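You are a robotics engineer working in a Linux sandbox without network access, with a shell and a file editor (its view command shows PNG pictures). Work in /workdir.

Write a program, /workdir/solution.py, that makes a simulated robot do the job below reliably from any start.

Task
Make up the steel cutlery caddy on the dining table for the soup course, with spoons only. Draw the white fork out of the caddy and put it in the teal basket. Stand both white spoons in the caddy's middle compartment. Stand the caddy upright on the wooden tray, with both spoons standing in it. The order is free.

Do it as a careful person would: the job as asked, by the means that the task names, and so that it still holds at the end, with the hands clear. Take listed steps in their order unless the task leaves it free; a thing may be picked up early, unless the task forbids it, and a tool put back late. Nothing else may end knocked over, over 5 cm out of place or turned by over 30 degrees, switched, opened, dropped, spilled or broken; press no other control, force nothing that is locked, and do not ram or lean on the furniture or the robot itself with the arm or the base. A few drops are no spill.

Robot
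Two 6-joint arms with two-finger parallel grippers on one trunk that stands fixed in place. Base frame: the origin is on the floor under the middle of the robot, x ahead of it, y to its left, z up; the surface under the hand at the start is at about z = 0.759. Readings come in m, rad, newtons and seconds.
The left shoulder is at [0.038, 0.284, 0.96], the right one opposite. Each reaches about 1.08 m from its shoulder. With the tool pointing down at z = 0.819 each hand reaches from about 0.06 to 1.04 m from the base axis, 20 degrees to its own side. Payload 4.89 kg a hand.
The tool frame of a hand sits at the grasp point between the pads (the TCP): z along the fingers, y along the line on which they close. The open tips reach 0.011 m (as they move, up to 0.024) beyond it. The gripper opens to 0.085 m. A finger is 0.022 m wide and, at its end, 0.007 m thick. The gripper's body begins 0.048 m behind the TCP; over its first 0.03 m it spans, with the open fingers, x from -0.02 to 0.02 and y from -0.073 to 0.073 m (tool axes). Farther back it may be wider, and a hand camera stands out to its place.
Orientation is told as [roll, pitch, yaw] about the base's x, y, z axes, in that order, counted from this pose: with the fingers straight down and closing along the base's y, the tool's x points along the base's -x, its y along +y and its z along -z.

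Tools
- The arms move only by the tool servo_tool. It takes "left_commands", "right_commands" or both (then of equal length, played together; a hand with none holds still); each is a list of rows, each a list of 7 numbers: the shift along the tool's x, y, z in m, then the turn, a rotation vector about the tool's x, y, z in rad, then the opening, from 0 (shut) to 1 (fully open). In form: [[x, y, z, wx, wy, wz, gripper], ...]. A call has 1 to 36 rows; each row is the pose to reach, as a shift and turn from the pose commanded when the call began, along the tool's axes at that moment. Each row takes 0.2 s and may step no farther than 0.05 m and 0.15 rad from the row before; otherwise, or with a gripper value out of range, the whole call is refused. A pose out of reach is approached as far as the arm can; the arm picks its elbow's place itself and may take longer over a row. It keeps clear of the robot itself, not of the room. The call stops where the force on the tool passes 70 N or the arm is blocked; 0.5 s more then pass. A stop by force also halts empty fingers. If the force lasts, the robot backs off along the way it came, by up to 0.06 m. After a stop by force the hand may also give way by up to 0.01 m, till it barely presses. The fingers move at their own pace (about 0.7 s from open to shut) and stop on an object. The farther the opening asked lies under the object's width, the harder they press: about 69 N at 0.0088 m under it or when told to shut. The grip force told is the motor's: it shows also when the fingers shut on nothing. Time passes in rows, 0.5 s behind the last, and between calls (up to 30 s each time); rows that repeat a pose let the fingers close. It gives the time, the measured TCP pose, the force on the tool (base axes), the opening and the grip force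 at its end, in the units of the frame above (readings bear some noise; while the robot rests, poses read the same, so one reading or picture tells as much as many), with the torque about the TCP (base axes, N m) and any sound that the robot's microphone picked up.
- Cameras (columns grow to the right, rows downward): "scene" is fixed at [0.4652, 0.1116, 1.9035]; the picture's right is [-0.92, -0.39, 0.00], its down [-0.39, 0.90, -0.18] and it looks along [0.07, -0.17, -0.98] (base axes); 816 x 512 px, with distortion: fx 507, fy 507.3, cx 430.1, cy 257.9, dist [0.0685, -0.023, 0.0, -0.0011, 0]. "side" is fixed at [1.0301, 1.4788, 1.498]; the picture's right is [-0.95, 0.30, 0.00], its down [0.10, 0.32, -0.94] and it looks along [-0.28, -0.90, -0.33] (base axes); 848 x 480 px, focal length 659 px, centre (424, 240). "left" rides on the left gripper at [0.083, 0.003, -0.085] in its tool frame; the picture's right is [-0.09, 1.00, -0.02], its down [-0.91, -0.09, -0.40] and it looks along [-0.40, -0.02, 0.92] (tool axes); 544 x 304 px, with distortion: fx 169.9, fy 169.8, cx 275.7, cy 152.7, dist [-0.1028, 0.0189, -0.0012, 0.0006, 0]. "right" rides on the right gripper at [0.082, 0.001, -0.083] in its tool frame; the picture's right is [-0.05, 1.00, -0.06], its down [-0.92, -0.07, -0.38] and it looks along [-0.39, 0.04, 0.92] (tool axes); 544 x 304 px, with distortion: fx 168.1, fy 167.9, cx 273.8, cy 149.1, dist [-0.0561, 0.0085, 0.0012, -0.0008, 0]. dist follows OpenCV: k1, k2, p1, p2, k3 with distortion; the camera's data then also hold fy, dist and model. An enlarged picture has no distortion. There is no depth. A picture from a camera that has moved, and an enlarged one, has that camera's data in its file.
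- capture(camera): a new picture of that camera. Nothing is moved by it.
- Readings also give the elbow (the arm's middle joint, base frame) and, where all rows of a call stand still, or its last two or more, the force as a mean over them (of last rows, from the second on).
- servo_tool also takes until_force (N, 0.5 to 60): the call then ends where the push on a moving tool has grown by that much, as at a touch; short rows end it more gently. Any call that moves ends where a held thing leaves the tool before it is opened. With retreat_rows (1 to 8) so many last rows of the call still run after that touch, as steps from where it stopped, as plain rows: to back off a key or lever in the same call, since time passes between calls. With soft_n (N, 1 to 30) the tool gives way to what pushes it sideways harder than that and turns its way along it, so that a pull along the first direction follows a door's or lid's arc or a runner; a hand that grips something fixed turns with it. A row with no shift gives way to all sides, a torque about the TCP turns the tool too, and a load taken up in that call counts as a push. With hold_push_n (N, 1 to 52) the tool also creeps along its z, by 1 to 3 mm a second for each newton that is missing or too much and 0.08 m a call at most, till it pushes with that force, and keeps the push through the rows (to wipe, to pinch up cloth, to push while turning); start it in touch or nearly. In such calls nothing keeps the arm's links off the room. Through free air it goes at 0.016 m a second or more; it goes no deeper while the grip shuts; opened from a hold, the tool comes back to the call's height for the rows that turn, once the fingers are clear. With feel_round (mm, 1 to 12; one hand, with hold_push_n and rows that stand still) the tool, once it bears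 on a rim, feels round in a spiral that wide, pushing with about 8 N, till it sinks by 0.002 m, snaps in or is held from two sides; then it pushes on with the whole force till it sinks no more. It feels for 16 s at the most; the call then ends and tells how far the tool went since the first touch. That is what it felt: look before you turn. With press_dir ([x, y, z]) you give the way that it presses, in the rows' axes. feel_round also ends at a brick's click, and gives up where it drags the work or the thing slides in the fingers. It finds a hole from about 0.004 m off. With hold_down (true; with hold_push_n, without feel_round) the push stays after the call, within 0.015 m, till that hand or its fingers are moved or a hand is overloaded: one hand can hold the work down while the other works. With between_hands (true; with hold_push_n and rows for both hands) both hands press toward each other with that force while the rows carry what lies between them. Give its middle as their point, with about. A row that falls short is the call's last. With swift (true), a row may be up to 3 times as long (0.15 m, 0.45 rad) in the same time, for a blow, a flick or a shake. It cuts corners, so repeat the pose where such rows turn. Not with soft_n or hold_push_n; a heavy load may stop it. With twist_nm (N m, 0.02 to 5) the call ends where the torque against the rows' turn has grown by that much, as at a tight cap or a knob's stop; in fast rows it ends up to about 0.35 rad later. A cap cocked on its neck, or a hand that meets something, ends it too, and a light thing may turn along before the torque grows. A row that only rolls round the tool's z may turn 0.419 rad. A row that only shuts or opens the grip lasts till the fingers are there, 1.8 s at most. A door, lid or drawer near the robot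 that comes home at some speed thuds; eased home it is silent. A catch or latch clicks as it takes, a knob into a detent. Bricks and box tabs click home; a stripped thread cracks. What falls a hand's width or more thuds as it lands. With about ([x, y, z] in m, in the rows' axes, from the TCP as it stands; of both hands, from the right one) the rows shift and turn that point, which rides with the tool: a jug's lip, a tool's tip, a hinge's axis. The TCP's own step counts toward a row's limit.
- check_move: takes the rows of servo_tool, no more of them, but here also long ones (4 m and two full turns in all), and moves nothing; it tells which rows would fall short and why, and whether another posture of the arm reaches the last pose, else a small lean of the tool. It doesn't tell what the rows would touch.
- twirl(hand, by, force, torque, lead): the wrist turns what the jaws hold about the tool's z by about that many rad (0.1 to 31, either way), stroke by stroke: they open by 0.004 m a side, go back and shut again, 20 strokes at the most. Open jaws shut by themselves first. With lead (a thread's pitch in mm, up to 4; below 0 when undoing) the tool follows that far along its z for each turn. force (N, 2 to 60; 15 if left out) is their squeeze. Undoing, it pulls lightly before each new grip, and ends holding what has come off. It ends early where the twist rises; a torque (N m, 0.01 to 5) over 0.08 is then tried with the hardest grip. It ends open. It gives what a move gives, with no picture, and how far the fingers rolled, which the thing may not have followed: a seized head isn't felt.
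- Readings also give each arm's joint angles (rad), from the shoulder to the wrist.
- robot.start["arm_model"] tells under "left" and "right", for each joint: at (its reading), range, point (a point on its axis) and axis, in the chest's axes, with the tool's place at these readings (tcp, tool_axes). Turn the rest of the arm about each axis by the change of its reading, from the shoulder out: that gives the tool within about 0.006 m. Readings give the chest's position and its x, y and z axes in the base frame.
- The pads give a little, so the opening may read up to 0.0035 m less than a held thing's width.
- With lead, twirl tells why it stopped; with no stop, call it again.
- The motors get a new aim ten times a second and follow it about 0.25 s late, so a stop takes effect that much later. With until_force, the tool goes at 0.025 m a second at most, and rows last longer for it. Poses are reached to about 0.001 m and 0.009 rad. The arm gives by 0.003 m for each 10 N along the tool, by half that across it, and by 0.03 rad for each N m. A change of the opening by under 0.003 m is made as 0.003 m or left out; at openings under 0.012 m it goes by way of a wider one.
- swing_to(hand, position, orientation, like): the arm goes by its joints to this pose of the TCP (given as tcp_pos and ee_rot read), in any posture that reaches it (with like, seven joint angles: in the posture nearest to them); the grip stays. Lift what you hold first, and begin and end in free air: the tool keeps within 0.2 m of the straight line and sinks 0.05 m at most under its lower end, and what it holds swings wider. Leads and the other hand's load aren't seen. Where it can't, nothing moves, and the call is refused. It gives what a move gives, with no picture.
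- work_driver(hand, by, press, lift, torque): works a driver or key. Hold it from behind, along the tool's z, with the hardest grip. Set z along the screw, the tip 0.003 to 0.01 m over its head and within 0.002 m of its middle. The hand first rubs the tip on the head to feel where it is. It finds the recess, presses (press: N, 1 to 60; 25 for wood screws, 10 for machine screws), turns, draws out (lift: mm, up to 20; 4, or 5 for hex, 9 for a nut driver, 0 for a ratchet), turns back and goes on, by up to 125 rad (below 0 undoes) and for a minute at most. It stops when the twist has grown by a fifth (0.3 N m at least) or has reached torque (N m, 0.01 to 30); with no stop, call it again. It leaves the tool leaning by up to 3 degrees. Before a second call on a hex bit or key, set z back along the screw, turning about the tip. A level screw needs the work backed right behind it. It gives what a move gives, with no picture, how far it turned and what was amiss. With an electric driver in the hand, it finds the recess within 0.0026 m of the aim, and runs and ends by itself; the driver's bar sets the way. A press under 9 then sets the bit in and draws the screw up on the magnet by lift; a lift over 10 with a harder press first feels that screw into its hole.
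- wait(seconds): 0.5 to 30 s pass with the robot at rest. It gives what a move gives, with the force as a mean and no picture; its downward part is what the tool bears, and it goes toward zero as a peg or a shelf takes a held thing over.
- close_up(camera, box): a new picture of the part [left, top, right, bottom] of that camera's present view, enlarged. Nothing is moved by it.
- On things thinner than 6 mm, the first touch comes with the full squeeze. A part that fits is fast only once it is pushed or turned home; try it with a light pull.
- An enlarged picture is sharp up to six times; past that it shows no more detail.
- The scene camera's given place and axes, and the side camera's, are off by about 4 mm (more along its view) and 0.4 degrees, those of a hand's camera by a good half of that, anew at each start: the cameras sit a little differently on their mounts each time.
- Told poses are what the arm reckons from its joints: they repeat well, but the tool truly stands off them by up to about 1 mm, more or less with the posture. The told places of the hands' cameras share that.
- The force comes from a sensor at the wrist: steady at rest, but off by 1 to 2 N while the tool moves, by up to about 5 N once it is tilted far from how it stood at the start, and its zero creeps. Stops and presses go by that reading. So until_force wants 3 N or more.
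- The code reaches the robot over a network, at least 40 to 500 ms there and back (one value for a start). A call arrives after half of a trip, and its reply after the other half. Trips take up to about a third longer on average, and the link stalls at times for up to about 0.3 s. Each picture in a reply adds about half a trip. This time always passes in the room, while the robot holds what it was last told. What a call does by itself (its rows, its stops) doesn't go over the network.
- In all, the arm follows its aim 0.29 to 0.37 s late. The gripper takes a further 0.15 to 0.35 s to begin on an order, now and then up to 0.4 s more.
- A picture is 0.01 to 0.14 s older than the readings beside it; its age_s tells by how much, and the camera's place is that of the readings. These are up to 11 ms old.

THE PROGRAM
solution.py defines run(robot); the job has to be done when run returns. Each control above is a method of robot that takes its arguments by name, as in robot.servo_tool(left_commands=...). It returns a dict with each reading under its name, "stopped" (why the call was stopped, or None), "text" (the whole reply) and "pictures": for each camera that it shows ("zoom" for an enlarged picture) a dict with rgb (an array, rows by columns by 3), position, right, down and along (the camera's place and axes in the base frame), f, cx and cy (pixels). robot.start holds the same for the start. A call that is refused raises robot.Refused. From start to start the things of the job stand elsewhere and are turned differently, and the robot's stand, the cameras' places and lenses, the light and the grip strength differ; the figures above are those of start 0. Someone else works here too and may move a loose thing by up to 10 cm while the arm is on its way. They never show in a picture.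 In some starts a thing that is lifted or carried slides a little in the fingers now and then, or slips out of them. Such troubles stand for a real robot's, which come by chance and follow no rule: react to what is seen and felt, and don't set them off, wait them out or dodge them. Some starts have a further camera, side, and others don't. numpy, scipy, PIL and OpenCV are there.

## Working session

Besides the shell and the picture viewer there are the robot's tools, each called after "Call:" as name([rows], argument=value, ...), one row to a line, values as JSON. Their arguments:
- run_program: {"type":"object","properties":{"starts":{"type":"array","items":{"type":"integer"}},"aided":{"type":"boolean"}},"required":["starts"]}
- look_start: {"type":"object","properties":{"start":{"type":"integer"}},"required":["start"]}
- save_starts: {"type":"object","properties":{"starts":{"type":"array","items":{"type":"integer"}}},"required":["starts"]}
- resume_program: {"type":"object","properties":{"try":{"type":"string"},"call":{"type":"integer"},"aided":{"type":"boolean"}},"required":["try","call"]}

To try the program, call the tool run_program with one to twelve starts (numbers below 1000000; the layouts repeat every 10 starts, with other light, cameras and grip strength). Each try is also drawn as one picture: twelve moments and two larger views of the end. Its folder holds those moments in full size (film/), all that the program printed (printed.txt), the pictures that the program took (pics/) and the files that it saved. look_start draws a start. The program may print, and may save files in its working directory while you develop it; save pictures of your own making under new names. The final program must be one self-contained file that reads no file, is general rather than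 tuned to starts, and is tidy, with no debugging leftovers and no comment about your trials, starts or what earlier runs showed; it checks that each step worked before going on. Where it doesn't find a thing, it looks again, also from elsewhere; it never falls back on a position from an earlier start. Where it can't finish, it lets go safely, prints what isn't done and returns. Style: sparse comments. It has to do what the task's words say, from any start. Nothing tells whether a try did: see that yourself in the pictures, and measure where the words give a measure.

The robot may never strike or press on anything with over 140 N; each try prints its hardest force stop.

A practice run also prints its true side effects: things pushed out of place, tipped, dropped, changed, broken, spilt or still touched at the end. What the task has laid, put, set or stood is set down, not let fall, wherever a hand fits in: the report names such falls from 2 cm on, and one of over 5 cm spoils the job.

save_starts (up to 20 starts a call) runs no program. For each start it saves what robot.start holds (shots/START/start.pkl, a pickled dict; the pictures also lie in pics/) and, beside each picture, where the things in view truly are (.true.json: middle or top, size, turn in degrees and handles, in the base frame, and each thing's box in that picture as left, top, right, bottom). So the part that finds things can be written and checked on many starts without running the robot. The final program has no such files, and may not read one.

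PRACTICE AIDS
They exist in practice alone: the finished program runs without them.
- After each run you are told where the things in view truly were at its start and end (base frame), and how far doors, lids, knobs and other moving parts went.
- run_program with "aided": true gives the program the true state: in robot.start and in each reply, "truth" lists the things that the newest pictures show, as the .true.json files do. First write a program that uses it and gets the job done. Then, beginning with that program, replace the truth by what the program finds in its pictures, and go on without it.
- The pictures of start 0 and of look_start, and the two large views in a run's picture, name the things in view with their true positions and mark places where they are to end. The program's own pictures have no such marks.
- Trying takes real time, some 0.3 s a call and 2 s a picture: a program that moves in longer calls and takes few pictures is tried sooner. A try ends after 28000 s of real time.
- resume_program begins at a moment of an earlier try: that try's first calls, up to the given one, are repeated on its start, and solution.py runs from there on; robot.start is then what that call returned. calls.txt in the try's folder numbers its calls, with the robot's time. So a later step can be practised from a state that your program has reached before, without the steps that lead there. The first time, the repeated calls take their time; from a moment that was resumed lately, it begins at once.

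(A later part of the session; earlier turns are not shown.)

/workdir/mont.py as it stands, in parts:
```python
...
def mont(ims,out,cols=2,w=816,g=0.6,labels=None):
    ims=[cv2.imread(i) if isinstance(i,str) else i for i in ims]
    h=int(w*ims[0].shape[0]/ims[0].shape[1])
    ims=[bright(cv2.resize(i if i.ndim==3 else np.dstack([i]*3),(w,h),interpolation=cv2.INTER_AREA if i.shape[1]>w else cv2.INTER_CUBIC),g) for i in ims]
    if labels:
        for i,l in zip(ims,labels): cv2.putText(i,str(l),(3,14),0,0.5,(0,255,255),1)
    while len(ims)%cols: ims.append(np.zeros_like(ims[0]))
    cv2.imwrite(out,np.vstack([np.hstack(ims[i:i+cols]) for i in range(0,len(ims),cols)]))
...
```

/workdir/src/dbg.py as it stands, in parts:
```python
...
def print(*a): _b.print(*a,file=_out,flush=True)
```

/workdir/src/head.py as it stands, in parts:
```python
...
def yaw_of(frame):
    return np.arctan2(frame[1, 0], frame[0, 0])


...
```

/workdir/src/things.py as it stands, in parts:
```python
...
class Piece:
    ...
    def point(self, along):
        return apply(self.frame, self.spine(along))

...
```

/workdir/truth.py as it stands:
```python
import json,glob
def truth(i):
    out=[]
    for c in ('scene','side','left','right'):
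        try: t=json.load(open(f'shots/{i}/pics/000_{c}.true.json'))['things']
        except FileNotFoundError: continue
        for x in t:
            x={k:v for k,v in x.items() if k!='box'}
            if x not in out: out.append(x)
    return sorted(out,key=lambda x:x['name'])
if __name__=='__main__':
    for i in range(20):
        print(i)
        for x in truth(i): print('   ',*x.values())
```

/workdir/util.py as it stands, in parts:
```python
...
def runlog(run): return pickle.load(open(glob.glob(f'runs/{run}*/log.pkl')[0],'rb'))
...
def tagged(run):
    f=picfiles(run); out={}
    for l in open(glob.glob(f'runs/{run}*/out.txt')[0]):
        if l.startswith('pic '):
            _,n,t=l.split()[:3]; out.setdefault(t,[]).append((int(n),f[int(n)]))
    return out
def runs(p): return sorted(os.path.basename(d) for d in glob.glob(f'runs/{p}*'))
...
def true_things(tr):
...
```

```bash
cd /workdir && cat src/view.py src/find.py
```

```text
# ---------------------------------------------------------------- pictures

class View:
    """A picture without distortion, with the place of its camera."""

    DIRECTIONS = 16

    def __init__(self, rgb, eye, axes, focal, centre):
        self.rgb, self.eye, self.axes, self.focal, self.centre = rgb, eye, axes, focal, np.asarray(centre, float)
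        self.shape = np.array(rgb.shape[1::-1])
        self.maps = {}

    @classmethod
    def of(cls, picture):
        axes = np.column_stack([picture[k] for k in ("right", "down", "along")])
        return cls(np.asarray(picture["rgb"], np.float32), np.array(picture["position"]), axes, picture["f"],
                   (picture["cx"] - 0.5, picture["cy"] - 0.5))

    def project(self, points):
        local = (points - self.eye) @ self.axes
        return self.centre + self.focal * local[..., :2] / np.maximum(local[..., 2:], 0.01)

    def holds(self, pixels):
        return np.all((pixels >= 1) & (pixels <= self.shape - 2), axis=-1)

    def pixel_size(self, point):
        return abs((point - self.eye) @ self.axes[:, 2]) / self.focal

    def colours(self, points):
        """The colours at a grid of points, and which of the points are in view."""
        pixels = self.project(points).astype(np.float32)
        return cv2.remap(self.rgb, pixels, None, cv2.INTER_LINEAR, borderMode=cv2.BORDER_REPLICATE), self.holds(pixels)

    def crop(self, points, margin):
        pixels, pad = self.project(points), margin / self.pixel_size(points.mean(axis=0))
        low = np.clip(pixels.min(axis=0) - pad, 0, self.shape - 16).astype(int)
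        high = np.clip(pixels.max(axis=0) + pad, low + 16, self.shape).astype(int)
        return View(self.rgb[low[1]:high[1], low[0]:high[0]], self.eye, self.axes, self.focal, self.centre - low)

    def moved(self, motion):
        return View(self.rgb, apply(motion, self.eye), motion[:3, :3] @ self.axes, self.focal, self.centre)

    def edge_distances(self, kind):
        """For each direction of falling tint, the distance in pixels to the nearest such edge."""
        if kind.tint not in self.maps:
            image = cv2.GaussianBlur(kind.tint(self.rgb).astype(np.float32), (0, 0), 1.0)
            dx, dy = (cv2.Sobel(image, cv2.CV_32F, i, 1 - i) / 8 for i in (1, 0))
            level = max(3.6 * np.median(np.hypot(dx, dy)), kind.CONTRAST)
            edges = cv2.Canny((100 * dx).astype(np.int16), (100 * dy).astype(np.int16), 60 * level, 100 * level,
                              L2gradient=True)
            rows, columns = np.nonzero(edges)
            angle = np.arctan2(-dy[rows, columns], -dx[rows, columns])
            maps = []
            for k in range(self.DIRECTIONS if kind.SIGNED else self.DIRECTIONS // 2):
                agree = np.cos(angle - 2 * np.pi * k / self.DIRECTIONS)
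                keep = (agree if kind.SIGNED else np.abs(agree)) > np.cos(2 * np.pi / self.DIRECTIONS)
                blank = np.ones(edges.shape, np.uint8)
                blank[rows[keep], columns[keep]] = 0
                maps.append(np.minimum(cv2.distanceTransform(blank, cv2.DIST_L2, 3), 500))
            self.maps[kind.tint] = np.array(maps)
        return self.maps[kind.tint]

    def edge_match(self, kind, points, along, slop):
        """How well each outline point lies on an edge (0..1), and how much outline it stands for in the picture."""
        pixels = self.project(points)
        step = self.project(points + 0.001 * along) - pixels
        maps = self.edge_distances(kind)
        direction = np.rint(np.arctan2(step[..., 0], -step[..., 1]) * self.DIRECTIONS / (2 * np.pi)).astype(int)
        seen = self.holds(pixels)
        pixels = np.clip(pixels, 0, self.shape - 2)
        column, row = np.moveaxis(pixels.astype(int), -1, 0)
        right, down = np.moveaxis(pixels % 1, -1, 0)
        flat, at = maps.ravel(), (direction % len(maps) * self.shape[1] + row) * self.shape[0] + column
        upper, lower = (flat[i] * (1 - right) + flat[i + 1] * right for i in (at, at + self.shape[0]))
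        size = self.pixel_size(points.reshape(-1, 3)[0])
        match = 1 / (1 + ((upper * (1 - down) + lower * down) / max(slop / size, 1.6)) ** 2)
        return match, seen * np.hypot(step[..., 0], step[..., 1]) * size / 0.001


class Cameras:
    def __init__(self, robot, arms):
        self.robot, self.arms = robot, {arm.name: arm for arm in arms}
        self.data = robot.start["pictures"]
        self.mounts = {}
        for name, picture in self.data.items():
            view = View.of(picture)
            self.mounts[name] = inverse(self.carrier(name)) @ pose(view.eye, view.axes)

    def carrier(self, name):
        return self.arms[name].tool if name in self.arms else np.eye(4)

    def pixels(self, name, points):
        data = self.data[name]
        local = apply(inverse(self.carrier(name) @ self.mounts[name]), points)
        ray = np.clip(local[:, :2] / np.maximum(local[:, 2:], 0.01), -1.7, 1.7)
        k1, k2 = data.get("dist", (0, 0))[:2]
        square = np.minimum(np.sum(ray ** 2, axis=1, keepdims=True), (data["cx"] / data["f"]) ** 2 * 1.4)
        return (data["cx"], data["cy"]) + data["f"] * ray * (1 + k1 * square + k2 * square ** 2)

    def part(self, name, low, high):
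        box = [int(v) for v in (*low, *high)]
        return View.of(self.robot.close_up(camera=name, box=box)["pictures"]["zoom"])

    def bounds(self, name, points, margin):
        points = np.asarray(points)
        pixels = self.pixels(name, np.vstack([points + s * margin for s in np.vstack([np.eye(3), -np.eye(3)])]))
        shape = np.array(self.data[name]["rgb"].shape[1::-1])
        low, high = np.clip(pixels.min(axis=0), 0, shape), np.clip(pixels.max(axis=0), 0, shape)
        half = np.maximum(high - low, shape / 6) / 2
        middle = np.clip((low + high) / 2, half, shape - half)
        return middle - half, middle + half

    def close_up(self, name, points, margin=0.015):
        return self.part(name, *self.bounds(name, points, margin))

    def panorama(self, name):
        """The whole view at twice the detail, joined from four enlarged quarters."""
        data = self.data[name]
        shape = np.array(data["rgb"].shape[1::-1])
        focal, centre = 2 * data["f"], 2 * np.array([data["cx"], data["cy"]])
        total, weight = np.zeros((*2 * shape[::-1], 3), np.float32), np.zeros(2 * shape[::-1], np.float32)
        for corner in itertools.product((0, 0.46), repeat=2):
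            tile = self.part(name, shape * corner, shape * corner + 0.54 * shape)
            scale = focal / tile.focal
            warp = np.column_stack([scale * np.eye(2), centre - scale * tile.centre])
            feather = np.outer(np.bartlett(tile.shape[1]), np.bartlett(tile.shape[0])).astype(np.float32)
            total += cv2.warpAffine(tile.rgb * feather[..., None], warp, tuple(2 * shape))
            weight += cv2.warpAffine(feather, warp, tuple(2 * shape))
        return View(total / (weight[..., None] + 1e-9), tile.eye, tile.axes, focal, centre)


# ---------------------------------------------------------------- finding things

def search(score, spread, slop, rounds=14, count=260, start=None):
    """Maximise score(guesses, slop) with a shrinking cloud of guesses while the tolerated slop narrows."""
    random = np.random.default_rng(0)
    spread = np.asarray(spread, float)
    best = np.zeros(len(spread)) if start is None else start
    mean, shape = best, np.diag(spread)
    for now in np.geomspace(slop, 0.0003, rounds):
        guesses = mean + random.standard_normal((count, len(shape))) @ shape
        guesses[0], guesses[1] = best, mean
        elite = guesses[np.argsort(-score(guesses, now))[:count // 9]]
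        best, previous, mean = elite[0], mean, elite.mean(axis=0)
        shape = np.vstack([1.15 * (elite - (mean + previous) / 2) / np.sqrt(len(elite)), 0.015 * np.diag(spread)])
    return best


def varied(frame, guesses, pivot):
    """The frame shifted by guesses[:, :3] and turned by guesses[:, 3:6] about a pivot, all in its own axes."""
    steps = np.tile(np.eye(4), (len(guesses), 1, 1))
    steps[:, :3, :3] = Rotation.from_rotvec(guesses[:, 3:6]).as_matrix()
    steps[:, :3, 3] = guesses[:, :3] + pivot - steps[:, :3, :3] @ pivot
    return frame @ steps


def spread_out(frames, points, along):
    axes = frames[:, :3, :3].transpose(0, 2, 1)
    return points @ axes + frames[:, None, :3, 3], along @ axes


def fit_vessel(vessel, views, shift=0.008, lift=0.0, spin=0.05, stretch=0.0):
    """Lay the vessel's outline on the edges of the views. Gives the vessel and the share of its outline found."""
    views = [view.crop(vessel.corners(), 0.03 + 3 * shift) for view in views]
    outlines = [vessel.outline(view.eye) for view in views]
    spread = np.array([shift, shift, lift, 0, 0, spin, stretch, stretch])

    def share(guesses, slop):
        frames = varied(vessel.frame, guesses, np.zeros(3))
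        scale = np.column_stack([1 + guesses[:, 6:], np.ones(len(guesses))])[:, None]
        total = 0
        for view, (points, along) in zip(views, outlines):
            match, weight = view.edge_match(vessel, *spread_out(frames, points * scale, along), slop)
            total += np.where(weight > 0, match, 0.3).mean(axis=1)
        return total / len(views)

    best = search(lambda g, slop: share(g, slop) - 0.002 * np.sum((g / (spread + 1e-9)) ** 2, axis=1), spread, shift)
    found = type(vessel)(varied(vessel.frame, best[None], np.zeros(3))[0], vessel.size * (1 + best[6], 1 + best[7], 1))
    return found, share(best[None], 0.001)[0]


def plan_view(view, height, step):
    """The space in reach as seen straight from above: its points, their colours and which are in view."""
    x, y = np.meshgrid(np.arange(0.12, 1.4, step), np.arange(-0.75, 0.75, step))
    points = np.dstack([x, y, np.full(x.shape, height)])
    return (points, *view.colours(points))


def peaks(scores, count, apart):
    scores = scores.copy()
    for _ in range(count):
        row, column = np.unravel_index(scores.argmax(), scores.shape)
        yield row, column
        cv2.circle(scores, (int(column), int(row)), int(apart), float(scores.min()), -1)


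def spot_vessel(vessel, view, level, stretch=0.0):
    """Search a whole view for the vessel, by a patch of its colour and size and then by its outline."""
    step = 0.005
    points, colours, seen = plan_view(view, level + vessel.size[2] - vessel.SKIRT / 3, step)
    patch = np.where(seen, vessel.mask(colours), 0.3).astype(np.float32)
    span = np.arange(-1, 1.001, step / (0.6 * vessel.size[0] + 0.05)) * (0.6 * vessel.size[0] + 0.05)
    around = np.dstack([*np.meshgrid(span, span), np.zeros((len(span),) * 2)])
    yaws, scores = rad(np.arange(0, 180, 7.5)), []
    for yaw in yaws:
        outside = vessel.outside(around @ turn(UP * yaw))
        inner, ring = outside < 0, (outside > 0.01) & (outside < 0.04)
        scores.append(cv2.filter2D(patch, -1, (inner / inner.sum() - ring / ring.sum()).astype(np.float32)))
    best, which = np.max(scores, axis=0), np.argmax(scores, axis=0)
    finds = [(0.0, None)]
    for at in peaks(best, 3, 0.1 / step):
        if best[at] > max(0.35, 0.7 * best.max()):
            guess = vessel.at(flat_pose(*points[at][:2], level, yaws[which[at]]))
            found, share = fit_vessel(guess, [view], 0.012, 0.0, 0.1, max(stretch, 0.01))
            finds.append((share * best[at], found if stretch else vessel.at(found.frame)))
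    score, found = max(finds, key=lambda find: find[0])
    return found if score > 0.25 else None


def piece_evidence(kind, frames, views, slop, caddy=None, count=140):
    """For each frame: how much of the piece's outline is found less how much is missed, and the share found."""
    points, along = spread_out(frames, *kind.outline(count))
    found = shown = 0
    for view in views:
        match, weight = view.edge_match(kind, points, along, slop)
        if caddy is not None:
            local = apply(inverse(caddy.frame), points)
            weight = weight * caddy.shows(local, view.eye) * np.clip(local[..., 2] / 0.1, 0.2, 1) ** 2
        found, shown = found + (match * weight).mean(axis=1), shown + weight.mean(axis=1)
    return (found - 0.35 * shown) / len(views), found / (shown + 0.02)


def fit_piece(piece, views, shift, spin, caddy=None, pivot=None):
    """Lay the piece's outline on the edges of the views; shift and spin tell how far off it may be, in its own axes."""
    views = [view.crop(piece.points(), 0.025 + 3 * max(shift)) for view in views]
    spread, pivot = np.array([*shift, *spin]), piece.spine(piece.HEAD if pivot is None else pivot)

    def score(guesses, slop):
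        evidence = piece_evidence(piece, varied(piece.frame, guesses, pivot), views, slop, caddy)[0]
        return evidence - 0.003 * np.sum((guesses / (spread + 1e-9)) ** 2, axis=1)

    frames = varied(piece.frame, search(score, spread, max(0.003, 0.6 * max(shift)), count=400)[None], pivot)
    return type(piece)(frames[0], piece_evidence(piece, frames, views, 0.0007, caddy)[1][0])


def spot_lying(kind, view, level, count):
    """The likeliest places in a whole view where such a piece lies flat."""
    step = 0.0015
    points, colours, _ = plan_view(view, level + 0.007, step)
    maps = View(colours, UP, np.eye(3), 1, (0, 0)).edge_distances(kind)[:, ::2, ::2]
    maps = 1 / (1 + (maps / 2.2) ** 2)
    maps = np.array([m - cv2.blur(m, (21, 21)) for m in maps])
    pad, (rows, columns) = 32, maps.shape[1:]
    maps = np.pad((100 * maps).astype(np.int16), ((0, 0), (pad, pad), (pad, pad)))
    outline, along = (part[::3] for part in kind.outline(150))
    best, yaws = np.zeros((rows, columns), np.int16), np.zeros((rows, columns))
    for yaw in rad(np.arange(0, 360, 4)):
        offsets = np.rint((outline - (kind.LENGTH / 2, 0, 0)) @ turn(-UP * yaw) / (2 * step)).astype(int) + pad
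        normals = np.arctan2(along[:, 1], along[:, 0]) + yaw + np.pi / 2
        total = np.zeros_like(best)
        for (x, y, _), k in zip(offsets, np.rint(normals * len(maps) / np.pi).astype(int) % len(maps)):
            total += maps[k, y:y + rows, x:x + columns]
        yaws[total > best] = yaw
        best = np.maximum(best, total)
    return [kind(flat_pose(*points[2 * r, 2 * c, :2], level, yaws[r, c]) @ pose((-kind.LENGTH / 2, 0, 0)),
                 best[r, c] / 100 / len(outline)) for r, c in peaks(best, count, 0.02 / step)]


def standing_frames(caddy, guesses):
    """Frames of a piece in the caddy, from its foot (x, y), its place at the rim's height (x, y) and its roll."""
    count = len(guesses)
    foot = np.column_stack([guesses[:, :2], np.full(count, caddy.FLOOR)])
    axis = unit(np.column_stack([guesses[:, 2:4], np.full(count, caddy.size[2])]) - foot)
    across = unit(np.cross(np.column_stack([np.cos(guesses[:, 4]), np.sin(guesses[:, 4]), np.zeros(count)]), axis))
    frames = np.tile(np.eye(4), (count, 1, 1))
    frames[:, :3] = np.stack([axis, across, np.cross(axis, across), foot], axis=-1)
    return caddy.frame @ frames


def spot_standing(kind, caddy, views, compartment):
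    """The best fits of such a piece standing head up in one compartment, each in a different place."""
    middle, half = np.array([0.059 * compartment, 0] * 2 + [0]), np.array([0.024, 0.038, 0.032, 0.044, np.pi])

    def score(guesses, slop, count=140):
        outside = np.maximum(np.abs(guesses - middle) - half, 0)[:, :4].sum(axis=1)
        return piece_evidence(kind, standing_frames(caddy, guesses), views, slop, caddy, count)[0] - 10 * outside

    guesses = middle + half * np.random.default_rng(0).uniform(-1, 1, (9000, 5))
    guesses = guesses[np.argsort(-np.concatenate([score(part, 0.003, 60) for part in np.split(guesses, 9)]))]
    finds = []
    while len(finds) < 5:
        finds.append(search(score, (0.012, 0.012, 0.004, 0.004, 0.3), 0.003, 10, 200, guesses[0]))
        apart = np.linalg.norm(guesses[:, 2:4] - guesses[0, 2:4], axis=1)
        guesses = guesses[(apart > 0.014) | (np.abs(wrap(guesses[:, 4] - guesses[0, 4])) > 1.2)]
    frames = standing_frames(caddy, np.array(finds))
    evidence, share = piece_evidence(kind, frames, views, 0.0007, caddy)
    return [(evidence[i], kind(frames[i], share[i])) for i in np.argsort(-evidence)]
```

```bash
cd /workdir && cat src/arm.py src/dbg.py src/e4.py
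```

```text
# ---------------------------------------------------------------- arms

class Arm:
    """One arm: its kinematics in the elbow-up posture, its readings and its moves."""

    def __init__(self, robot, name):
        self.robot, self.name = robot, name
        self.side = 1.0 if name == "left" else -1.0
        model = robot.start["arm_model"][name]
        point, normal = np.array(model["point"]), np.array(model["axis"][1])
        in_plane = point - np.outer(point @ normal, normal)
        self.base = point[0] + robot.start["chest position"]
        self.upper = np.linalg.norm(in_plane[3] - in_plane[1])
        self.fore = np.linalg.norm(in_plane[4] - in_plane[3])
        self.offset = (point[5] - point[0]) @ normal
        self.link = abs((point[6] - point[5]) @ model["axis"][5])
        self.length = abs((model["tcp"] - point[5]) @ model["axis"][6])
        self.limits = np.delete(model["range"], 2, axis=0)
        self.read(robot.start)
        self.opening = FULL_OPEN

    def read(self, reply):
        axes = Rotation.from_euler("xyz", reply[self.name + "_ee_rot"]).as_matrix() @ FINGERS_DOWN
        self.tool = pose(reply[self.name + "_tcp_pos"], axes)
        self.width = reply[self.name + "_width"]
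        self.squeeze = reply[self.name + "_grasp_force"]
        self.force = np.array(reply.get(self.name + "_mean force", reply[self.name + "_wrist_force"]))
        self.stopped = reply["stopped"]

    def solve(self, tool):
        """Joint angles and the places of elbow and wrist joints, or None out of reach."""
        along = tool[:3, 2]
        wrist = tool[:3, 3] - self.length * along - self.base
        span = np.hypot(wrist[0], wrist[1])
        if span < abs(self.offset) + 0.08:
            return None
        bearing = np.arctan2(wrist[1], wrist[0]) - np.arcsin(self.offset / span)
        out, normal = heading(bearing), heading(bearing + np.pi / 2)
        pitch = np.arctan2(along @ out, -along[2])
        link = out * np.cos(pitch) + UP * np.sin(pitch)
        knee = wrist - self.link * link
        reach, rise = knee @ out, knee[2]
        cosine = (reach ** 2 + rise ** 2 - self.upper ** 2 - self.fore ** 2) / (2 * self.upper * self.fore)
        if abs(cosine) >= 1:
            return None
        bend = np.arccos(cosine)
        lift = np.arctan2(reach, rise) - np.arctan2(self.fore * np.sin(bend), self.upper + self.fore * cosine)
        roll = np.arctan2(-link @ tool[:3, 1], -link @ tool[:3, 0])
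        angles = np.array([-self.side * bearing, lift, bend, lift + bend + pitch,
                           np.arccos(np.clip(-self.side * along @ normal, -1, 1)), self.side * roll])
        elbow = self.upper * (out * np.sin(lift) + UP * np.cos(lift))
        return angles, self.base + np.array([elbow, knee - self.offset * normal, knee, wrist])

    def slack(self, tool):
        """How far the joints stay from their ends at this pose, in rad; below 0 it is not to be used."""
        solved = self.solve(tool)
        if solved is None:
            return -1.0
        keep = np.array([0.3, 0.1, 0.25, 0.1, 0.1, 0.04])
        return min(np.min(solved[0] - self.limits[:, 0] - keep), np.min(self.limits[:, 1] - keep - solved[0]))

    def line(self, start, goal):
        """The straight way between two poses as a function of 0..1, rolling the way that the wrist can."""
        (yaw0, lean0), (yaw1, lean1) = yaw_and_lean(start[:3, :3]), yaw_and_lean(goal[:3, :3])
        spin = wrap(yaw1 - yaw0)
        first, last = self.solve(start), self.solve(goal)
        if first and last:
            change = last[0] - first[0]
            spin += 2 * np.pi * np.round((self.side * (change[5] - change[0]) - spin) / (2 * np.pi))
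        shift = goal[:3, 3] - start[:3, 3]

        def at(t):
            return pose(start[:3, 3] + t * shift, tool_axes(yaw0 + t * spin, lean0 + t * (lean1 - lean0)))
        return at, np.linalg.norm(shift), abs(spin) + np.linalg.norm(lean1 - lean0)

    def play(self, poses, **options):
        for first in range(0, len(poses), 36):
            back = inverse(self.tool if first == 0 else poses[first - 1])
            steps = [back @ p for p in poses[first:first + 36]]
            rows = [[*map(float, s[:3, 3]), *map(float, turn_vector(s[:3, :3])), float(self.opening / FULL_OPEN)]
                    for s in steps]
            self.read(self.robot.servo_tool(**{self.name + "_commands": rows}, **options))
            if self.stopped:
                return False
        return True

    def move(self, *goals, speed=0.2, spin=0.65, **options):
        """Go through the goals, easing in and out of each; False where the move was stopped."""
        poses, start = [], self.tool
        for goal in goals:
            at, distance, angle = self.line(start, goal)
            count = int(np.ceil(max(distance / speed, angle / spin, 0.01) / 0.2)) + 2
            pace = np.minimum(np.minimum(np.arange(count), np.arange(count)[::-1]) + 1, 3)
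            poses += [at(t) for t in np.cumsum(pace) / pace.sum()]
            start = goal
        return self.play(poses, **options)

    def grip(self, opening, rows=2):
        self.opening = float(np.clip(opening, 0, FULL_OPEN))
        self.play([self.tool] * rows)

    def rest(self, seconds=0.5):
        self.read(self.robot.wait(seconds=seconds))

    def parking(self):
        return pose((0.36, self.side * 0.62, self.base[2] + 0.2), tool_axes(self.side * 0.6))


import json as _json, pickle as _pickle
class Spy:
    def __init__(s,r): s._r=r; s.start=r.start; s.Refused=r.Refused; s.n=0; s.truth=r.start.get('truth'); s.log=[]; s.quiet=False
    def __getattr__(s,k):
        f=getattr(s._r,k)
        def g(**a):
            s.n+=1
            r=f(**a); s.last=r
            if r.get('truth'): s.truth=r['truth']
            s.log.append((s.n,k,{x:y for x,y in a.items() if 'commands' not in x},{x:y for x,y in r.items() if x not in('pictures','text')}))
            _pickle.dump(s.log,open('log.pkl','wb'))
            ex=[l for l in r['text'].split('\n') if not l.startswith(('left_','right_','chest','clock','left joints','right joints','taken')) and 'times; it has' not in l]
            if ex: print('   #%d %s:'%(s.n,k),' | '.join(ex)[:260])
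            return r
        return g
    def T(s,name): return [t for t in s.truth if name in t['name']]
np.set_printoptions(precision=4,suppress=True,linewidth=170)
import builtins as _b
_out=open('out.txt','w')
def print(*a): _b.print(*a,file=_out,flush=True)
def look_pose(arm,cams,eye,target):
    best=None
    m=cams.mounts[arm.name][:3,3]; aim=np.array([-np.sin(rad(11)),0,np.cos(rad(11))]); d=unit(target-eye)
    for yaw in rad(np.arange(-180,180,15)):
        A=tool_axes(yaw); h=np.cross(A@aim,d); A=turn(unit(h)*np.arcsin(np.linalg.norm(h)))@A
        T=pose(eye-A@m,A)
        if arm.slack(T)<0.05: continue
        c=arm.line(arm.tool,T)[2]
        if best is None or c<best[0]: best=(c,T)
def run(robot):
    robot=Spy(robot); s=robot.start
    L,R=Arm(robot,'left'),Arm(robot,'right'); cams=Cameras(robot,(L,R))
    T={k:robot.T(k) for k in ('fork','spoon','basket','cutlery','tray')}
    def tpose(t): return pose(t.get('centre',t.get('top')),turn(UP*rad(t['yaw'])))
    zt=T['cutlery'][0]['foot_top_z'][0]
    def get(n,c):
        C=tpose(T[n][0]); C[2,3]=zt; return c(C)
    def tag(m): print('pic',robot.n,m)
    L.move(L.parking(),speed=0.22); R.move(R.parking(),speed=0.22)
    for x in (0,400):
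        for y in (0,250): cams.part('scene',(x,y),(x+416,y+262)); tag('tile')
    for t in T['spoon']: cams.close_up('scene',apply(tpose(t),[[-.08,0,0],[.08,0,0]]),0.025); tag('spoon')
    C=get('cutlery',Caddy); B=get('basket',Basket); Y=get('tray',Tray)
    cams.close_up('scene',C.corners(0,0.1,0.04)); tag('caddyscene')
    a=L if C.frame[1,3]>0 else R
    for u,v in ((0.07,0.06),(-0.07,-0.06)):
        p=look_pose(a,cams,apply(C.frame,[u,v,0.125+0.24]),apply(C.frame,[0,0,0.125]))
        if p is None: print('no look'); continue
        a.move(p); cams.close_up(a.name,C.corners(0,0.11,0.03),0.005); tag('caddyhand')
    cams.close_up(a.name,apply(a.tool,[[x,y,z] for x in(-.011,.011) for y in (-.055,.055) for z in (-.01,.012)]),0.005); tag('fingers')
    for V,h,n in ((B,0.38,'basket'),(Y,0.5,'tray')):
        c=V.frame[:3,3]; back=unit((a.base-c)*(1,1,0))
        for k in (0,0.1,0.2,0.3):
            p=look_pose(a,cams,c+UP*h+back*k,c)
            if p is not None:
                a.move(p); cams.close_up(a.name,V.corners()); tag(n); break
    cams.part(a.name,(0,0),(544,304)); tag('wide')
```

```bash
cd /workdir && cat util.py mont.py t2.py; cat src/e3.py
```

```text
import json,pickle,cv2,numpy as np,glob,os
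from mont import *
from truth import truth
exec(open('src/head.py').read())
np.set_printoptions(precision=4,suppress=True,linewidth=170)
def loadpic(path):
    p=json.load(open(path[:-4]+'.json'))
    p={k:(np.array(v) if isinstance(v,list) else v) for k,v in p.items()}
    p['rgb']=cv2.imread(path)[:,:,::-1].copy(); return p
def runpic(run,n): return loadpic(glob.glob(f'runs/{run}*/pics/{n:03d}_*.png')[0])
def runlog(run): return pickle.load(open(glob.glob(f'runs/{run}*/log.pkl')[0],'rb'))
def toolat(log,n,h):
    r=[l[3] for l in log if l[0]<=n and h+'_tcp_pos' in l[3]][-1]
    return pose(r[h+'_tcp_pos'],Rotation.from_euler('xyz',r[h+'_ee_rot']).as_matrix()@FINGERS_DOWN)
def proj(p,P):
    d=np.asarray(P)-p['position']; z=d@p['along']
    return np.stack([p['cx']+p['f']*(d@p['right'])/z,p['cy']+p['f']*(d@p['down'])/z],-1)
def rect(p,o,a,b,ra,rb,res,grid=0.01):
    A,B=np.meshgrid(np.arange(*ra,res),np.arange(*rb,res))
    uv=proj(p,o+A[...,None]*a+B[...,None]*b).astype(np.float32)
    im=bright(cv2.remap(p['rgb'][:,:,::-1],uv[...,0],uv[...,1],cv2.INTER_LINEAR),0.5)
    if grid:
        for i in range(int(np.ceil(ra[0]/grid)),int(ra[1]/grid)+1):
            for j in range(int(np.ceil(rb[0]/grid)),int(rb[1]/grid)+1):
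                cv2.circle(im,(int(round((i*grid-ra[0])/res)),int(round((j*grid-rb[0])/res))),2 if i==0 and j==0 else 1,(0,0,255) if i%5==0 or j%5==0 else (0,255,255),-1)
    return im
def picfiles(run):
    fs=[f for f in sorted(glob.glob(f'runs/{run}*/pics/*.png')) if not os.path.basename(f).startswith('000')]
    ns=[l[0] for l in runlog(run) if l[1] in('close_up','capture')]
    return dict(zip(ns,fs[len(fs)-len(ns):]))
def runpic(run,n): return loadpic(picfiles(run)[n])
def tpose(t): return pose(t.get('centre',t.get('top')),turn(UP*rad(t['yaw']))@turn([0,-rad(t.get('tilt',0)),0]))
def inhand(run):
    log=runlog(run)
    for n,k,a,r in log:
        if 'left_tcp_pos' not in r: continue
        for h in ('left','right'):
            if r[h+'_grasp_force']<3: continue
            T=toolat(log,n,h)
            ts=[t for t in r['truth'] if 'centre' in t and 'basket' not in t['name'] and (('cutlery' in t['name'])==(r[h+'_grasp_force']>42))]
            t=min(ts,key=lambda t:np.linalg.norm(t['centre']-T[:3,3]))
            if np.linalg.norm(t['centre']-T[:3,3])>0.12: continue
            X=inverse(T)@tpose(t)
            print(n,r['clock'],h,t['name'],(X[:3,3]*1000).round(0),'pitch %.0f yaw %.0f'%(np.degrees(np.arctan2(-X[0,0],-X[2,0])),np.degrees(np.arcsin(X[1,0]))),r[h+'_width'],r[h+'_grasp_force'])
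def tagged(run):
    f=picfiles(run); out={}
    for l in open(glob.glob(f'runs/{run}*/out.txt')[0]):
        if l.startswith('pic '):
            _,n,t=l.split()[:3]; out.setdefault(t,[]).append((int(n),f[int(n)]))
    return out
def runs(p): return sorted(os.path.basename(d) for d in glob.glob(f'runs/{p}*'))
for _m in ('things','view','find'): exec(open(f'src/{_m}.py').read())
def V(f): return View.of(loadpic(f))
def draw(view,things,crop=None):
    im=bright(view.rgb[:,:,::-1].clip(0,255)).copy()
    for t in things:
        P=apply(t.frame,t.outline(view.eye)[0] if isinstance(t,Vessel) else t.outline()[0])
        for p in view.project(P): cv2.circle(im,(int(p[0]*16),int(p[1]*16)),14,(0,0,255),-1,cv2.LINE_AA,4)
    return im
def true_things(tr):
    out={'spoon':[]}; zt=None
    for t in tr:
        F=tpose(t); n=t['name']
        if n=='cutlery caddy': F[2,3]=(t['foot_top_z'][0]+t['centre'][2]-0.0625)/2; out['caddy']=Caddy(F)
        if n=='slotted basket': F[2,3]=(t['foot_top_z'][0]+t['centre'][2]-0.0575)/2; out['basket']=Basket(F)
        if n=='tray': F[2,3]-=0.009; out['tray']=Tray(F,(t['size'][0]+0.032,t['size'][1]+0.032,0.042))
        if n=='plastic spoon': out['spoon'].append(Spoon(F@pose((-0.0785,0,-0.0056))))
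        if n=='plastic fork': out['fork']=Fork(F@pose((-0.082,0,-0.0058)))
    return out
def verr(a,b):
    if a is None: return 'NONE'
    return '%s %.1fdeg sz%s'%(((a.frame[:3,3]-b.frame[:3,3])*1000).round(1),np.degrees(wrap(2*(yaw_of(a.frame)-yaw_of(b.frame)))/2),((a.size-b.size)[:2]*1000).round(1))
def perr(a,b):
    R=b.frame[:3,:3]
    return '%s m%.2f head%s foot%s'%(a.NAME,a.match,((a.point(0.13)-b.point(0.13))@R*1000).round(0),((a.point(0.)-b.point(0.))@R*1000).round(0))
class FakeCam(Cameras):
    def __init__(s,run,files,name='scene'): s.data={name:loadpic(glob.glob(f'runs/{run}*/pics/000_{name}.png')[0])}; s.files=list(files)
    def part(s,*a): return V(s.files.pop(0))
import cv2,numpy as np,sys
def bright(im,g=0.6):
    return (255*(im/255.)**g).astype(np.uint8)
def mont(ims,out,cols=2,w=816,g=0.6,labels=None):
    ims=[cv2.imread(i) if isinstance(i,str) else i for i in ims]
    h=int(w*ims[0].shape[0]/ims[0].shape[1])
    ims=[bright(cv2.resize(i if i.ndim==3 else np.dstack([i]*3),(w,h),interpolation=cv2.INTER_AREA if i.shape[1]>w else cv2.INTER_CUBIC),g) for i in ims]
    if labels:
        for i,l in zip(ims,labels): cv2.putText(i,str(l),(3,14),0,0.5,(0,255,255),1)
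    while len(ims)%cols: ims.append(np.zeros_like(ims[0]))
    cv2.imwrite(out,np.vstack([np.hstack(ims[i:i+cols]) for i in range(0,len(ims),cols)]))
if __name__=='__main__':
    mont(sys.argv[4:],sys.argv[1],int(sys.argv[2]),int(sys.argv[3]),labels=[s[-28:] for s in sys.argv[4:]])
from util import *
import time
ims=[]
for r in runs('006'):
    t=tagged(r); T=true_things(runlog(r)[0][3]['truth']); zt=T['caddy'].frame[2,3]
    hv=[V(f) for n,f in t['caddyhand']]; sv=V(t['caddyscene'][0][1])
    off=lambda v:v.at(shifted(v.frame,(.008,-.007,.006)))
    C,q=fit_vessel(off(T['caddy']),hv,.008,.008,.03,.01)
    print(r,'C2',verr(C,T['caddy']),'%.2f'%q,'| C1',*[verr(fit_vessel(off(T['caddy']),[v],.008,.008,.03)[0],T['caddy'])[:-10] for v in hv])
    bv=V(t['basket'][0][1]); B,q=fit_vessel(off(T['basket']),[bv],.008,.008,.03)
    yv=V(t['tray'][0][1]); Y,q2=fit_vessel(Tray(shifted(T['tray'].frame,(.008,.008,0))),[yv],.008,0,.03,.04)
    print('    B',verr(B,T['basket']),'%.2f'%q,'Y',verr(Y,T['tray']),'%.2f'%q2)
    vs=[v.moved(C.frame@inverse(fit_vessel(C,[v],.008,.002,.02)[0].frame)) for v in hv+[sv]]
    t0=time.time(); res=[spot_standing(k,C,vs,c)[0] for k in (Fork,Spoon) for c in (1,0,-1)]
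    F=res[0][1]; F0=F.at(T['caddy'].frame@inverse(C.frame)@F.frame)
    print('    ',['%.2f/%.2f'%(e,p.match) for e,p in res],perr(F0,T['fork']),'%.1fs'%(time.time()-t0))
    ims+=[draw(v.crop(F.points(),.02),[C,F]) for v in (vs[0],vs[-1])]+[draw(bv,[B])]
mont([cv2.resize(i,(400,260)) for i in ims[:18]],'v/a.png',6,310,1)
def proj(p,P):
    d=np.asarray(P)-p['position']
    return p['cx']+p['f']*d@p['right']/(d@p['along']),p['cy']+p['f']*d@p['down']/(d@p['along'])
def tpose(t): return pose(t['centre'],turn(UP*rad(t['yaw']))@turn([0,-rad(t['tilt']),0]))
def hold(point,theta,pad):
    c,s=np.cos(theta),np.sin(theta)
    A=np.array([[-s,0,c],[0,1,0],[-c,0,-s]]).T
    return pose(np.array(point)-A@pad,A)
def run(robot):
    robot=Spy(robot); s=robot.start
    L,R=Arm(robot,'left'),Arm(robot,'right')
    T={k:robot.T(k) for k in ('fork','spoon','basket','cutlery','tray')}
    def show(a,m=''): print(robot.n,m,a.name,a.tool[:3,3],a.force,a.width,a.squeeze)
    def zoom(cam,P,size,m=''):
        p=s['pictures'][cam]; u,v=proj(p,P); h=size*p['f']/np.linalg.norm(P-p['position'])
        robot.close_up(camera=cam,box=[int(u-h),int(v-h),int(u+h),int(v+h)])
    def hz(a,m): robot.close_up(camera=a.name,box=[150,0,400,240])
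    def tr(n): print('   truth',[(t['centre'],t['yaw'],t['tilt'],t['foot_top_z']) for t in robot.T(n)])
    def go(a,*g,**k):
        return a.move(*g,**k)
    def display(a,G,name):
        c=s['pictures']['side']['position']
        P=np.array([0.62,0.0,1.1]); d=c-P; az=np.arctan2(d[1],d[0]); el=np.arctan2(d[2],np.hypot(d[0],d[1]))
        O=pose(P,turn(-heading(az+np.pi/2)*el)@turn(UP*(az-np.pi/2))@turn([0,-rad(40),0]))
        go(a,O@G); zoom('side',P,0.09,name+' edge'); np.save(name+'_edge',a.tool@inverse(G)); tr(name)
        O=pose(P,turn(UP*(az+np.pi))@turn([0,-(np.pi/2-el),0]))
        go(a,O@G); zoom('side',P,0.09,name+' face'); np.save(name+'_face',a.tool@inverse(G)); tr(name)
        O=pose(P,turn(UP*(az))@turn([0,-rad(75),0]))
        go(a,O@G); zoom('side',P,0.09,name+' back'); np.save(name+'_back',a.tool@inverse(G)); tr(name)

    zt=T['cutlery'][0]['foot_top_z'][0]
    def get(n):
        C=tpose(robot.T(n)[0]); C[2,3]=zt; return C
    L.move(L.parking())
    F=tpose(T['fork'][0]); G=hold((0.055,0,-0.002),rad(64),[0,0,0.017])
    R.opening=0.045; g=F@G
    go(R,backed(g,0.06)); go(R,g,speed=0.06); R.grip(0.018,4); show(R,'gripped'); zoom('side',g[:3,3],0.05); tr('fork')
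    go(R,shifted(g,UP*0.14),speed=0.1); show(R,'lifted')
    B=get('basket'); G=inverse(tpose(robot.T('fork')[0]))@R.tool
    G=hold((0.055,0,-0.002),rad(64),[0,0,0.017])
    sl=rad(18); O=B@flat_pose(0,0,0,np.pi)@pose((-0.086,0,0.005),turn([0,-sl,0]))@pose((0.082,0,0.005))
    go(R,shifted(O@G,UP*0.17)); go(R,shifted(O@G,UP*0.02),speed=0.1); go(R,O@G,speed=0.01,until_force=4); show(R,'in basket'); zoom('side',R.tool[:3,3]+UP*0.05,0.08); zoom('scene',R.tool[:3,3]+UP*0.05,0.08); tr('fork'); tr('basket')
    R.grip(0.028,4); show(R); tr('fork'); tr('basket'); go(R,shifted(O@G,UP*0.2),R.parking())
    for a,k,u in ((L,0,0.014),(L,1,-0.014)):
        S=tpose(robot.T('spoon')[k]); S[2,3]=zt
        th=rad(48)
        G=hold((0.051,0,0.0),th,[-0.011,0,0.0235]); g=S@G; a.opening=0.048
        go(a,shifted(g,UP*0.2),shifted(g,UP*0.05)); hz(a,'spoon pre'); go(a,shifted(g,UP*0.008),speed=0.08); go(a,shifted(g,-UP*0.012),speed=0.008,until_force=3); show(a,'touch')
        go(a,shifted(g,UP*0.0005)); a.grip(0.027,4); show(a,'gripped'); zoom('side',g[:3,3],0.05); tr('spoon')
        G=inverse(S)@a.tool
        go(a,shifted(g,UP*0.2)); show(a,'lifted'); hz(a,'spoon lifted'); tr('spoon')
        G=inverse(tpose(robot.T('spoon')[k])@pose((0,0,-0.006)))@a.tool
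        if k==1: display(a,G,'spoon')
        O=get('cutlery')@pose((u*0.8,-0.004,0.012),turn([0,u*2,0])@turn(UP*np.pi/2)@turn([0,-rad(78 if k else 75),0]))@pose((0.0785,0,0))
        go(a,shifted(O@G,UP*0.15)); hz(a,'over'); go(a,shifted(O@G,UP*0.01),speed=0.1); go(a,O@G,speed=0.02,until_force=3); show(a,'inserted'); zoom('side',a.tool[:3,3],0.06); tr('spoon')
        a.grip(0.042,4); go(a,backed(a.tool,0.06),speed=0.06); hz(a,'released'); tr('spoon'); go(a,shifted(a.tool,UP*0.1),a.parking())
    C=get('cutlery')
    zoom('scene',C[:3,3]+UP*0.1,0.1,'both'); zoom('side',C[:3,3]+UP*0.12,0.07,'both')
    a=L; a.opening=0.018
    for G,D in ((pose((0,-0.043,0.117),tool_axes(0)),C),(pose((-0.029,-0.012,0.113),tool_axes(np.pi/2,[rad(20),0,0])),flat_pose(0.86,0.05,T['tray'][0]['top'][2],rad(-91)))):
        g=get('cutlery')@G
        go(a,backed(g,0.12));  go(a,backed(g,0.05)); g=get('cutlery')@G; go(a,backed(g,0.05),g,speed=0.06); a.rest(); show(a,'at caddy'); hz(a,'caddy'); a.grip(0,4); show(a,'gripped'); zoom('side',a.tool[:3,3],0.07); tr('cutlery')
        go(a,shifted(g,UP*0.08),speed=0.05); a.rest(); show(a,'lifted'); print(robot.last['left_torque']); zoom('side',a.tool[:3,3],0.15); tr('cutlery'); tr('spoon')
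        go(a,shifted(D@G,UP*0.07),speed=0.1); go(a,shifted(D@G,UP*0.015),speed=0.06); go(a,shifted(D@G,-UP*0.01),speed=0.01,until_force=6); show(a,'down'); print((D@G)[:3,3]); a.rest(); show(a)
        a.grip(0.018,4); go(a,backed(a.tool,0.1),speed=0.06); tr('spoon'); tr('cutlery')
    a.move(a.parking()); zoom('scene',D[:3,3]+UP*0.1,0.12,'end')
```

View /workdir/start0/pics/000_scene.png

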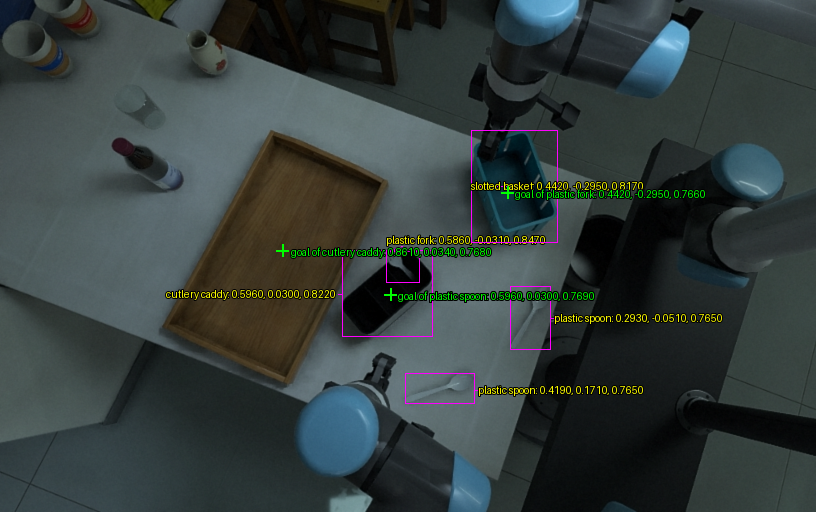

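```bash
cd /workdir && cat > t3.py <<'E'
from util import *
ims=[];lab=[]
for r in runs('006'):
    t=tagged(r)
    ims+=[t['caddyhand'][0][1],t['caddyscene'][0][1]]; lab+=[r,r]
mont([cv2.resize(cv2.imread(i),(400,260)) for i in ims],'v/a.png',5,380,0.6,lab)
E
python3 t3.py; ls runs/005_start0/pics | head -60; ls runs/005_start0
```

```text
000_left.json
000_left.png
000_right.json
000_right.png
000_scene.json
000_scene.png
000_side.json
000_side.png
006_zoom.json
006_zoom.png
013_zoom.json
013_zoom.png
014_zoom.json
014_zoom.png
020_zoom.json
020_zoom.png
027_zoom.json
027_zoom.png
029_zoom.json
029_zoom.png
032_zoom.json
032_zoom.png
035_zoom.json
035_zoom.png
039_zoom.json
039_zoom.png
045_zoom.json
045_zoom.png
051_zoom.json
051_zoom.png
053_zoom.json
053_zoom.png
056_zoom.json
056_zoom.png
058_zoom.json
058_zoom.png
062_zoom.json
062_zoom.png
065_zoom.json
065_zoom.png
068_zoom.json
068_zoom.png
072_zoom.json
072_zoom.png
075_zoom.json
075_zoom.png
076_zoom.json
076_zoom.png
082_zoom.json
082_zoom.png
084_zoom.json
084_zoom.png
088_zoom.json
088_zoom.png
101_zoom.json
101_zoom.png
103_zoom.json
103_zoom.png
107_zoom.json
107_zoom.png
calls.txt
film
film.png
log.pkl
out.txt
pics
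printed.txt
solution.py
spoon_back.npy
spoon_edge.npy
spoon_face.npy
```

View /workdir/v/a.png

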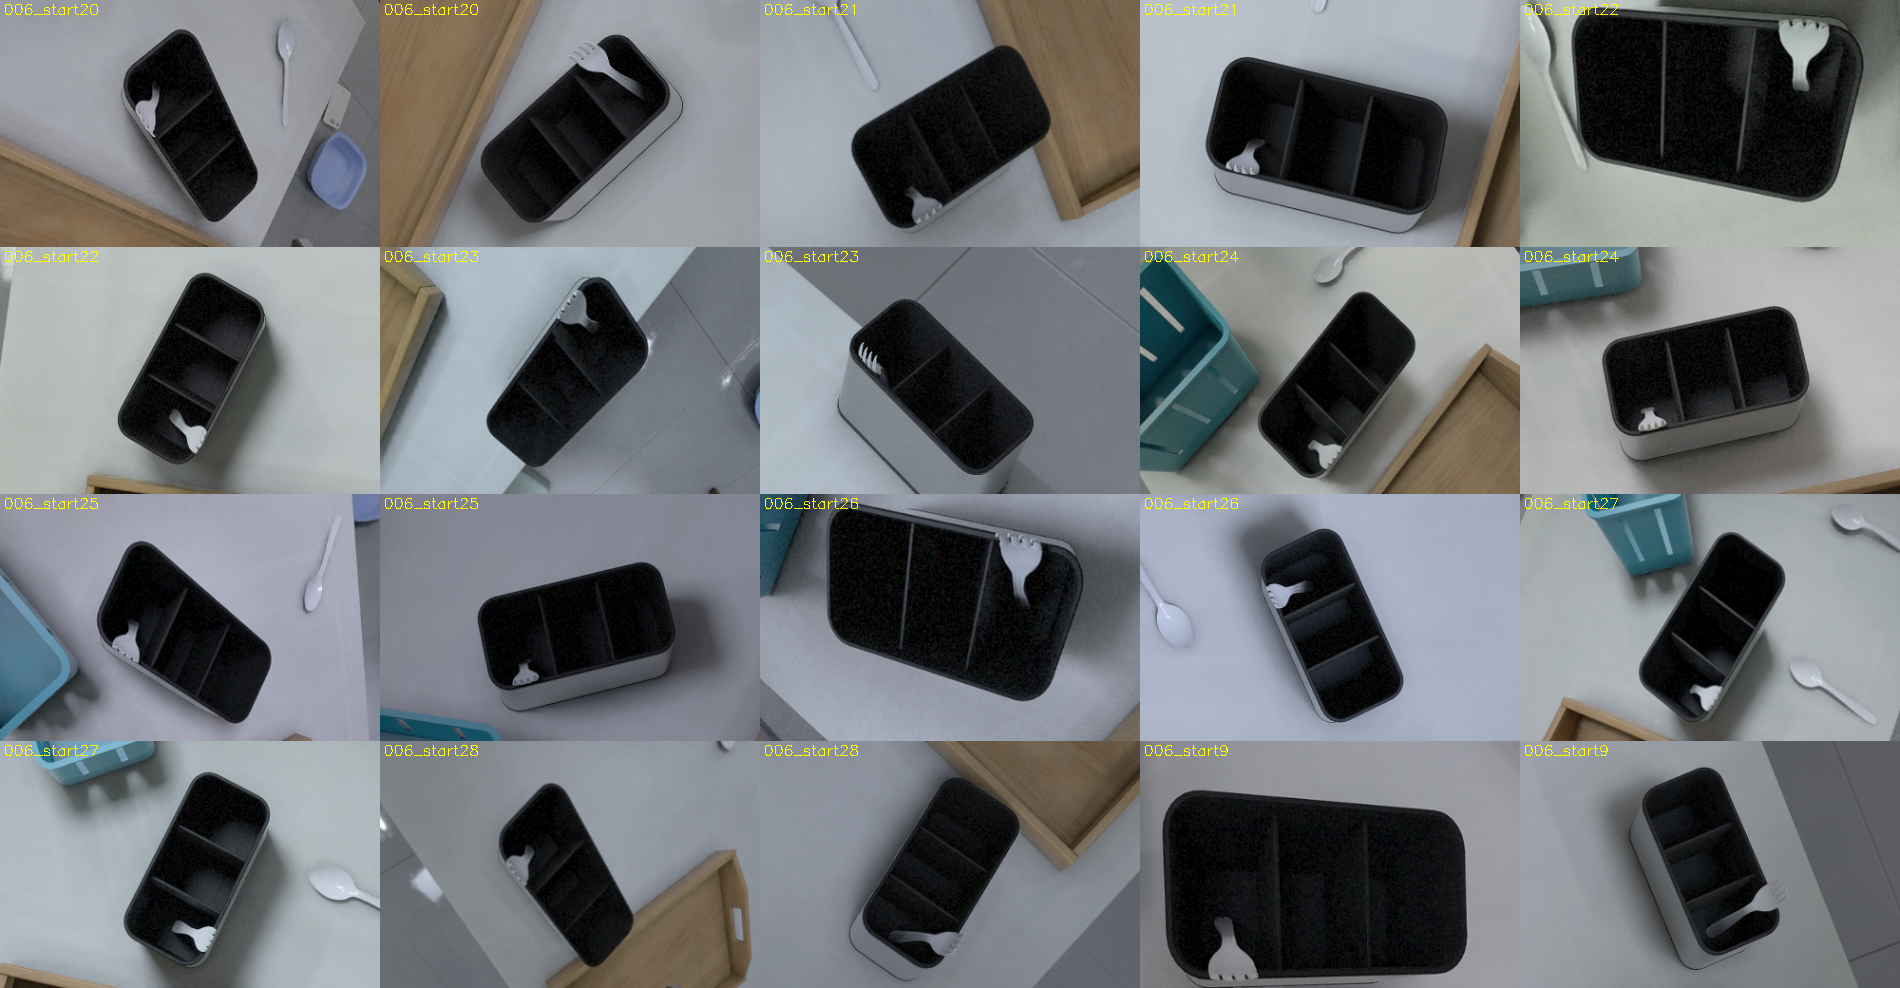

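```bash
cd /workdir && python3 mont.py v/a.png 5 380 runs/005_start0/pics/{006,013,014,020,027,029,032,035,039,045,053,062,068,072,075,076,082,084,101,107}_zoom.png; python3 - <<'E'
import os
os.chdir('/workdir')
from util import *
for r in runs('006'):
    T=true_things(runlog(r)[0][3]['truth'])
    f=lambda t:'(%.2f %.2f %4.0f)'%(*t.frame[:2,3],np.degrees(yaw_of(t.frame)))
    g=lambda t:'(%.2f %.2f %4.0f)'%(*t.point(.13)[:2],np.degrees(yaw_of(t.frame)))
    print(r,'C',f(T['caddy']),'B',f(T['basket']),'T',f(T['tray']),'F',g(T['fork']),'S',*[g(s) for s in T['spoon']])
E
```

```text
006_start20 C (0.60 0.03 -116) B (0.44 -0.29  130) T (0.86 0.03   89) F (0.61 -0.03  -11) S (0.28 -0.10  -99) (0.38 0.14 -139)
006_start21 C (0.87 -0.02 -134) B (0.93 -0.31 -144) T (1.02 0.23  -51) F (0.86 -0.09  -43) S (0.48 -0.01  142) (0.66 0.13  136)
006_start22 C (0.75 -0.19  -21) B (0.33 -0.21   85) T (1.02 -0.07  -90) F (0.82 -0.17   70) S (0.55 -0.10   89) (0.46 0.02 -133)
006_start23 C (0.74 0.18  170) B (0.49 -0.31  147) T (0.97 -0.19  171) F (0.67 0.15  -98) S (0.51 -0.15  169) (0.40 -0.00 -115)
006_start24 C (0.67 -0.11  -72) B (0.53 -0.29  104) T (0.94 -0.06  -73) F (0.73 -0.15   18) S (0.48 -0.01  -81) (0.36 0.17   60)
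006_start25 C (0.67 -0.23 -143) B (0.56 -0.43   15) T (1.02 -0.28   84) F (0.65 -0.29  -53) S (0.69 0.05  -48) (0.40 0.19   69)
006_start26 C (0.69 -0.10   22) B (0.43 -0.16   80) T (1.03 0.06  -87) F (0.72 -0.05  118) S (0.71 0.07 -149) (0.52 0.27   65)
006_start27 C (0.62 0.06   -5) B (0.47 -0.15   40) T (0.90 0.15  100) F (0.68 0.10   85) S (0.57 0.20  -92) (0.34 0.15  -86)
006_start28 C (0.61 -0.38 -172) B (0.35 -0.23 -132) T (0.91 -0.26   87) F (0.56 -0.43  -81) S (0.59 0.02   14) (0.32 -0.07 -112)
006_start9 C (0.85 -0.13 -138) B (0.64 -0.21  -51) T (0.81 0.30    8) F (0.84 -0.20  -47) S (0.38 0.02 -125) (0.53 -0.08  -34)
```

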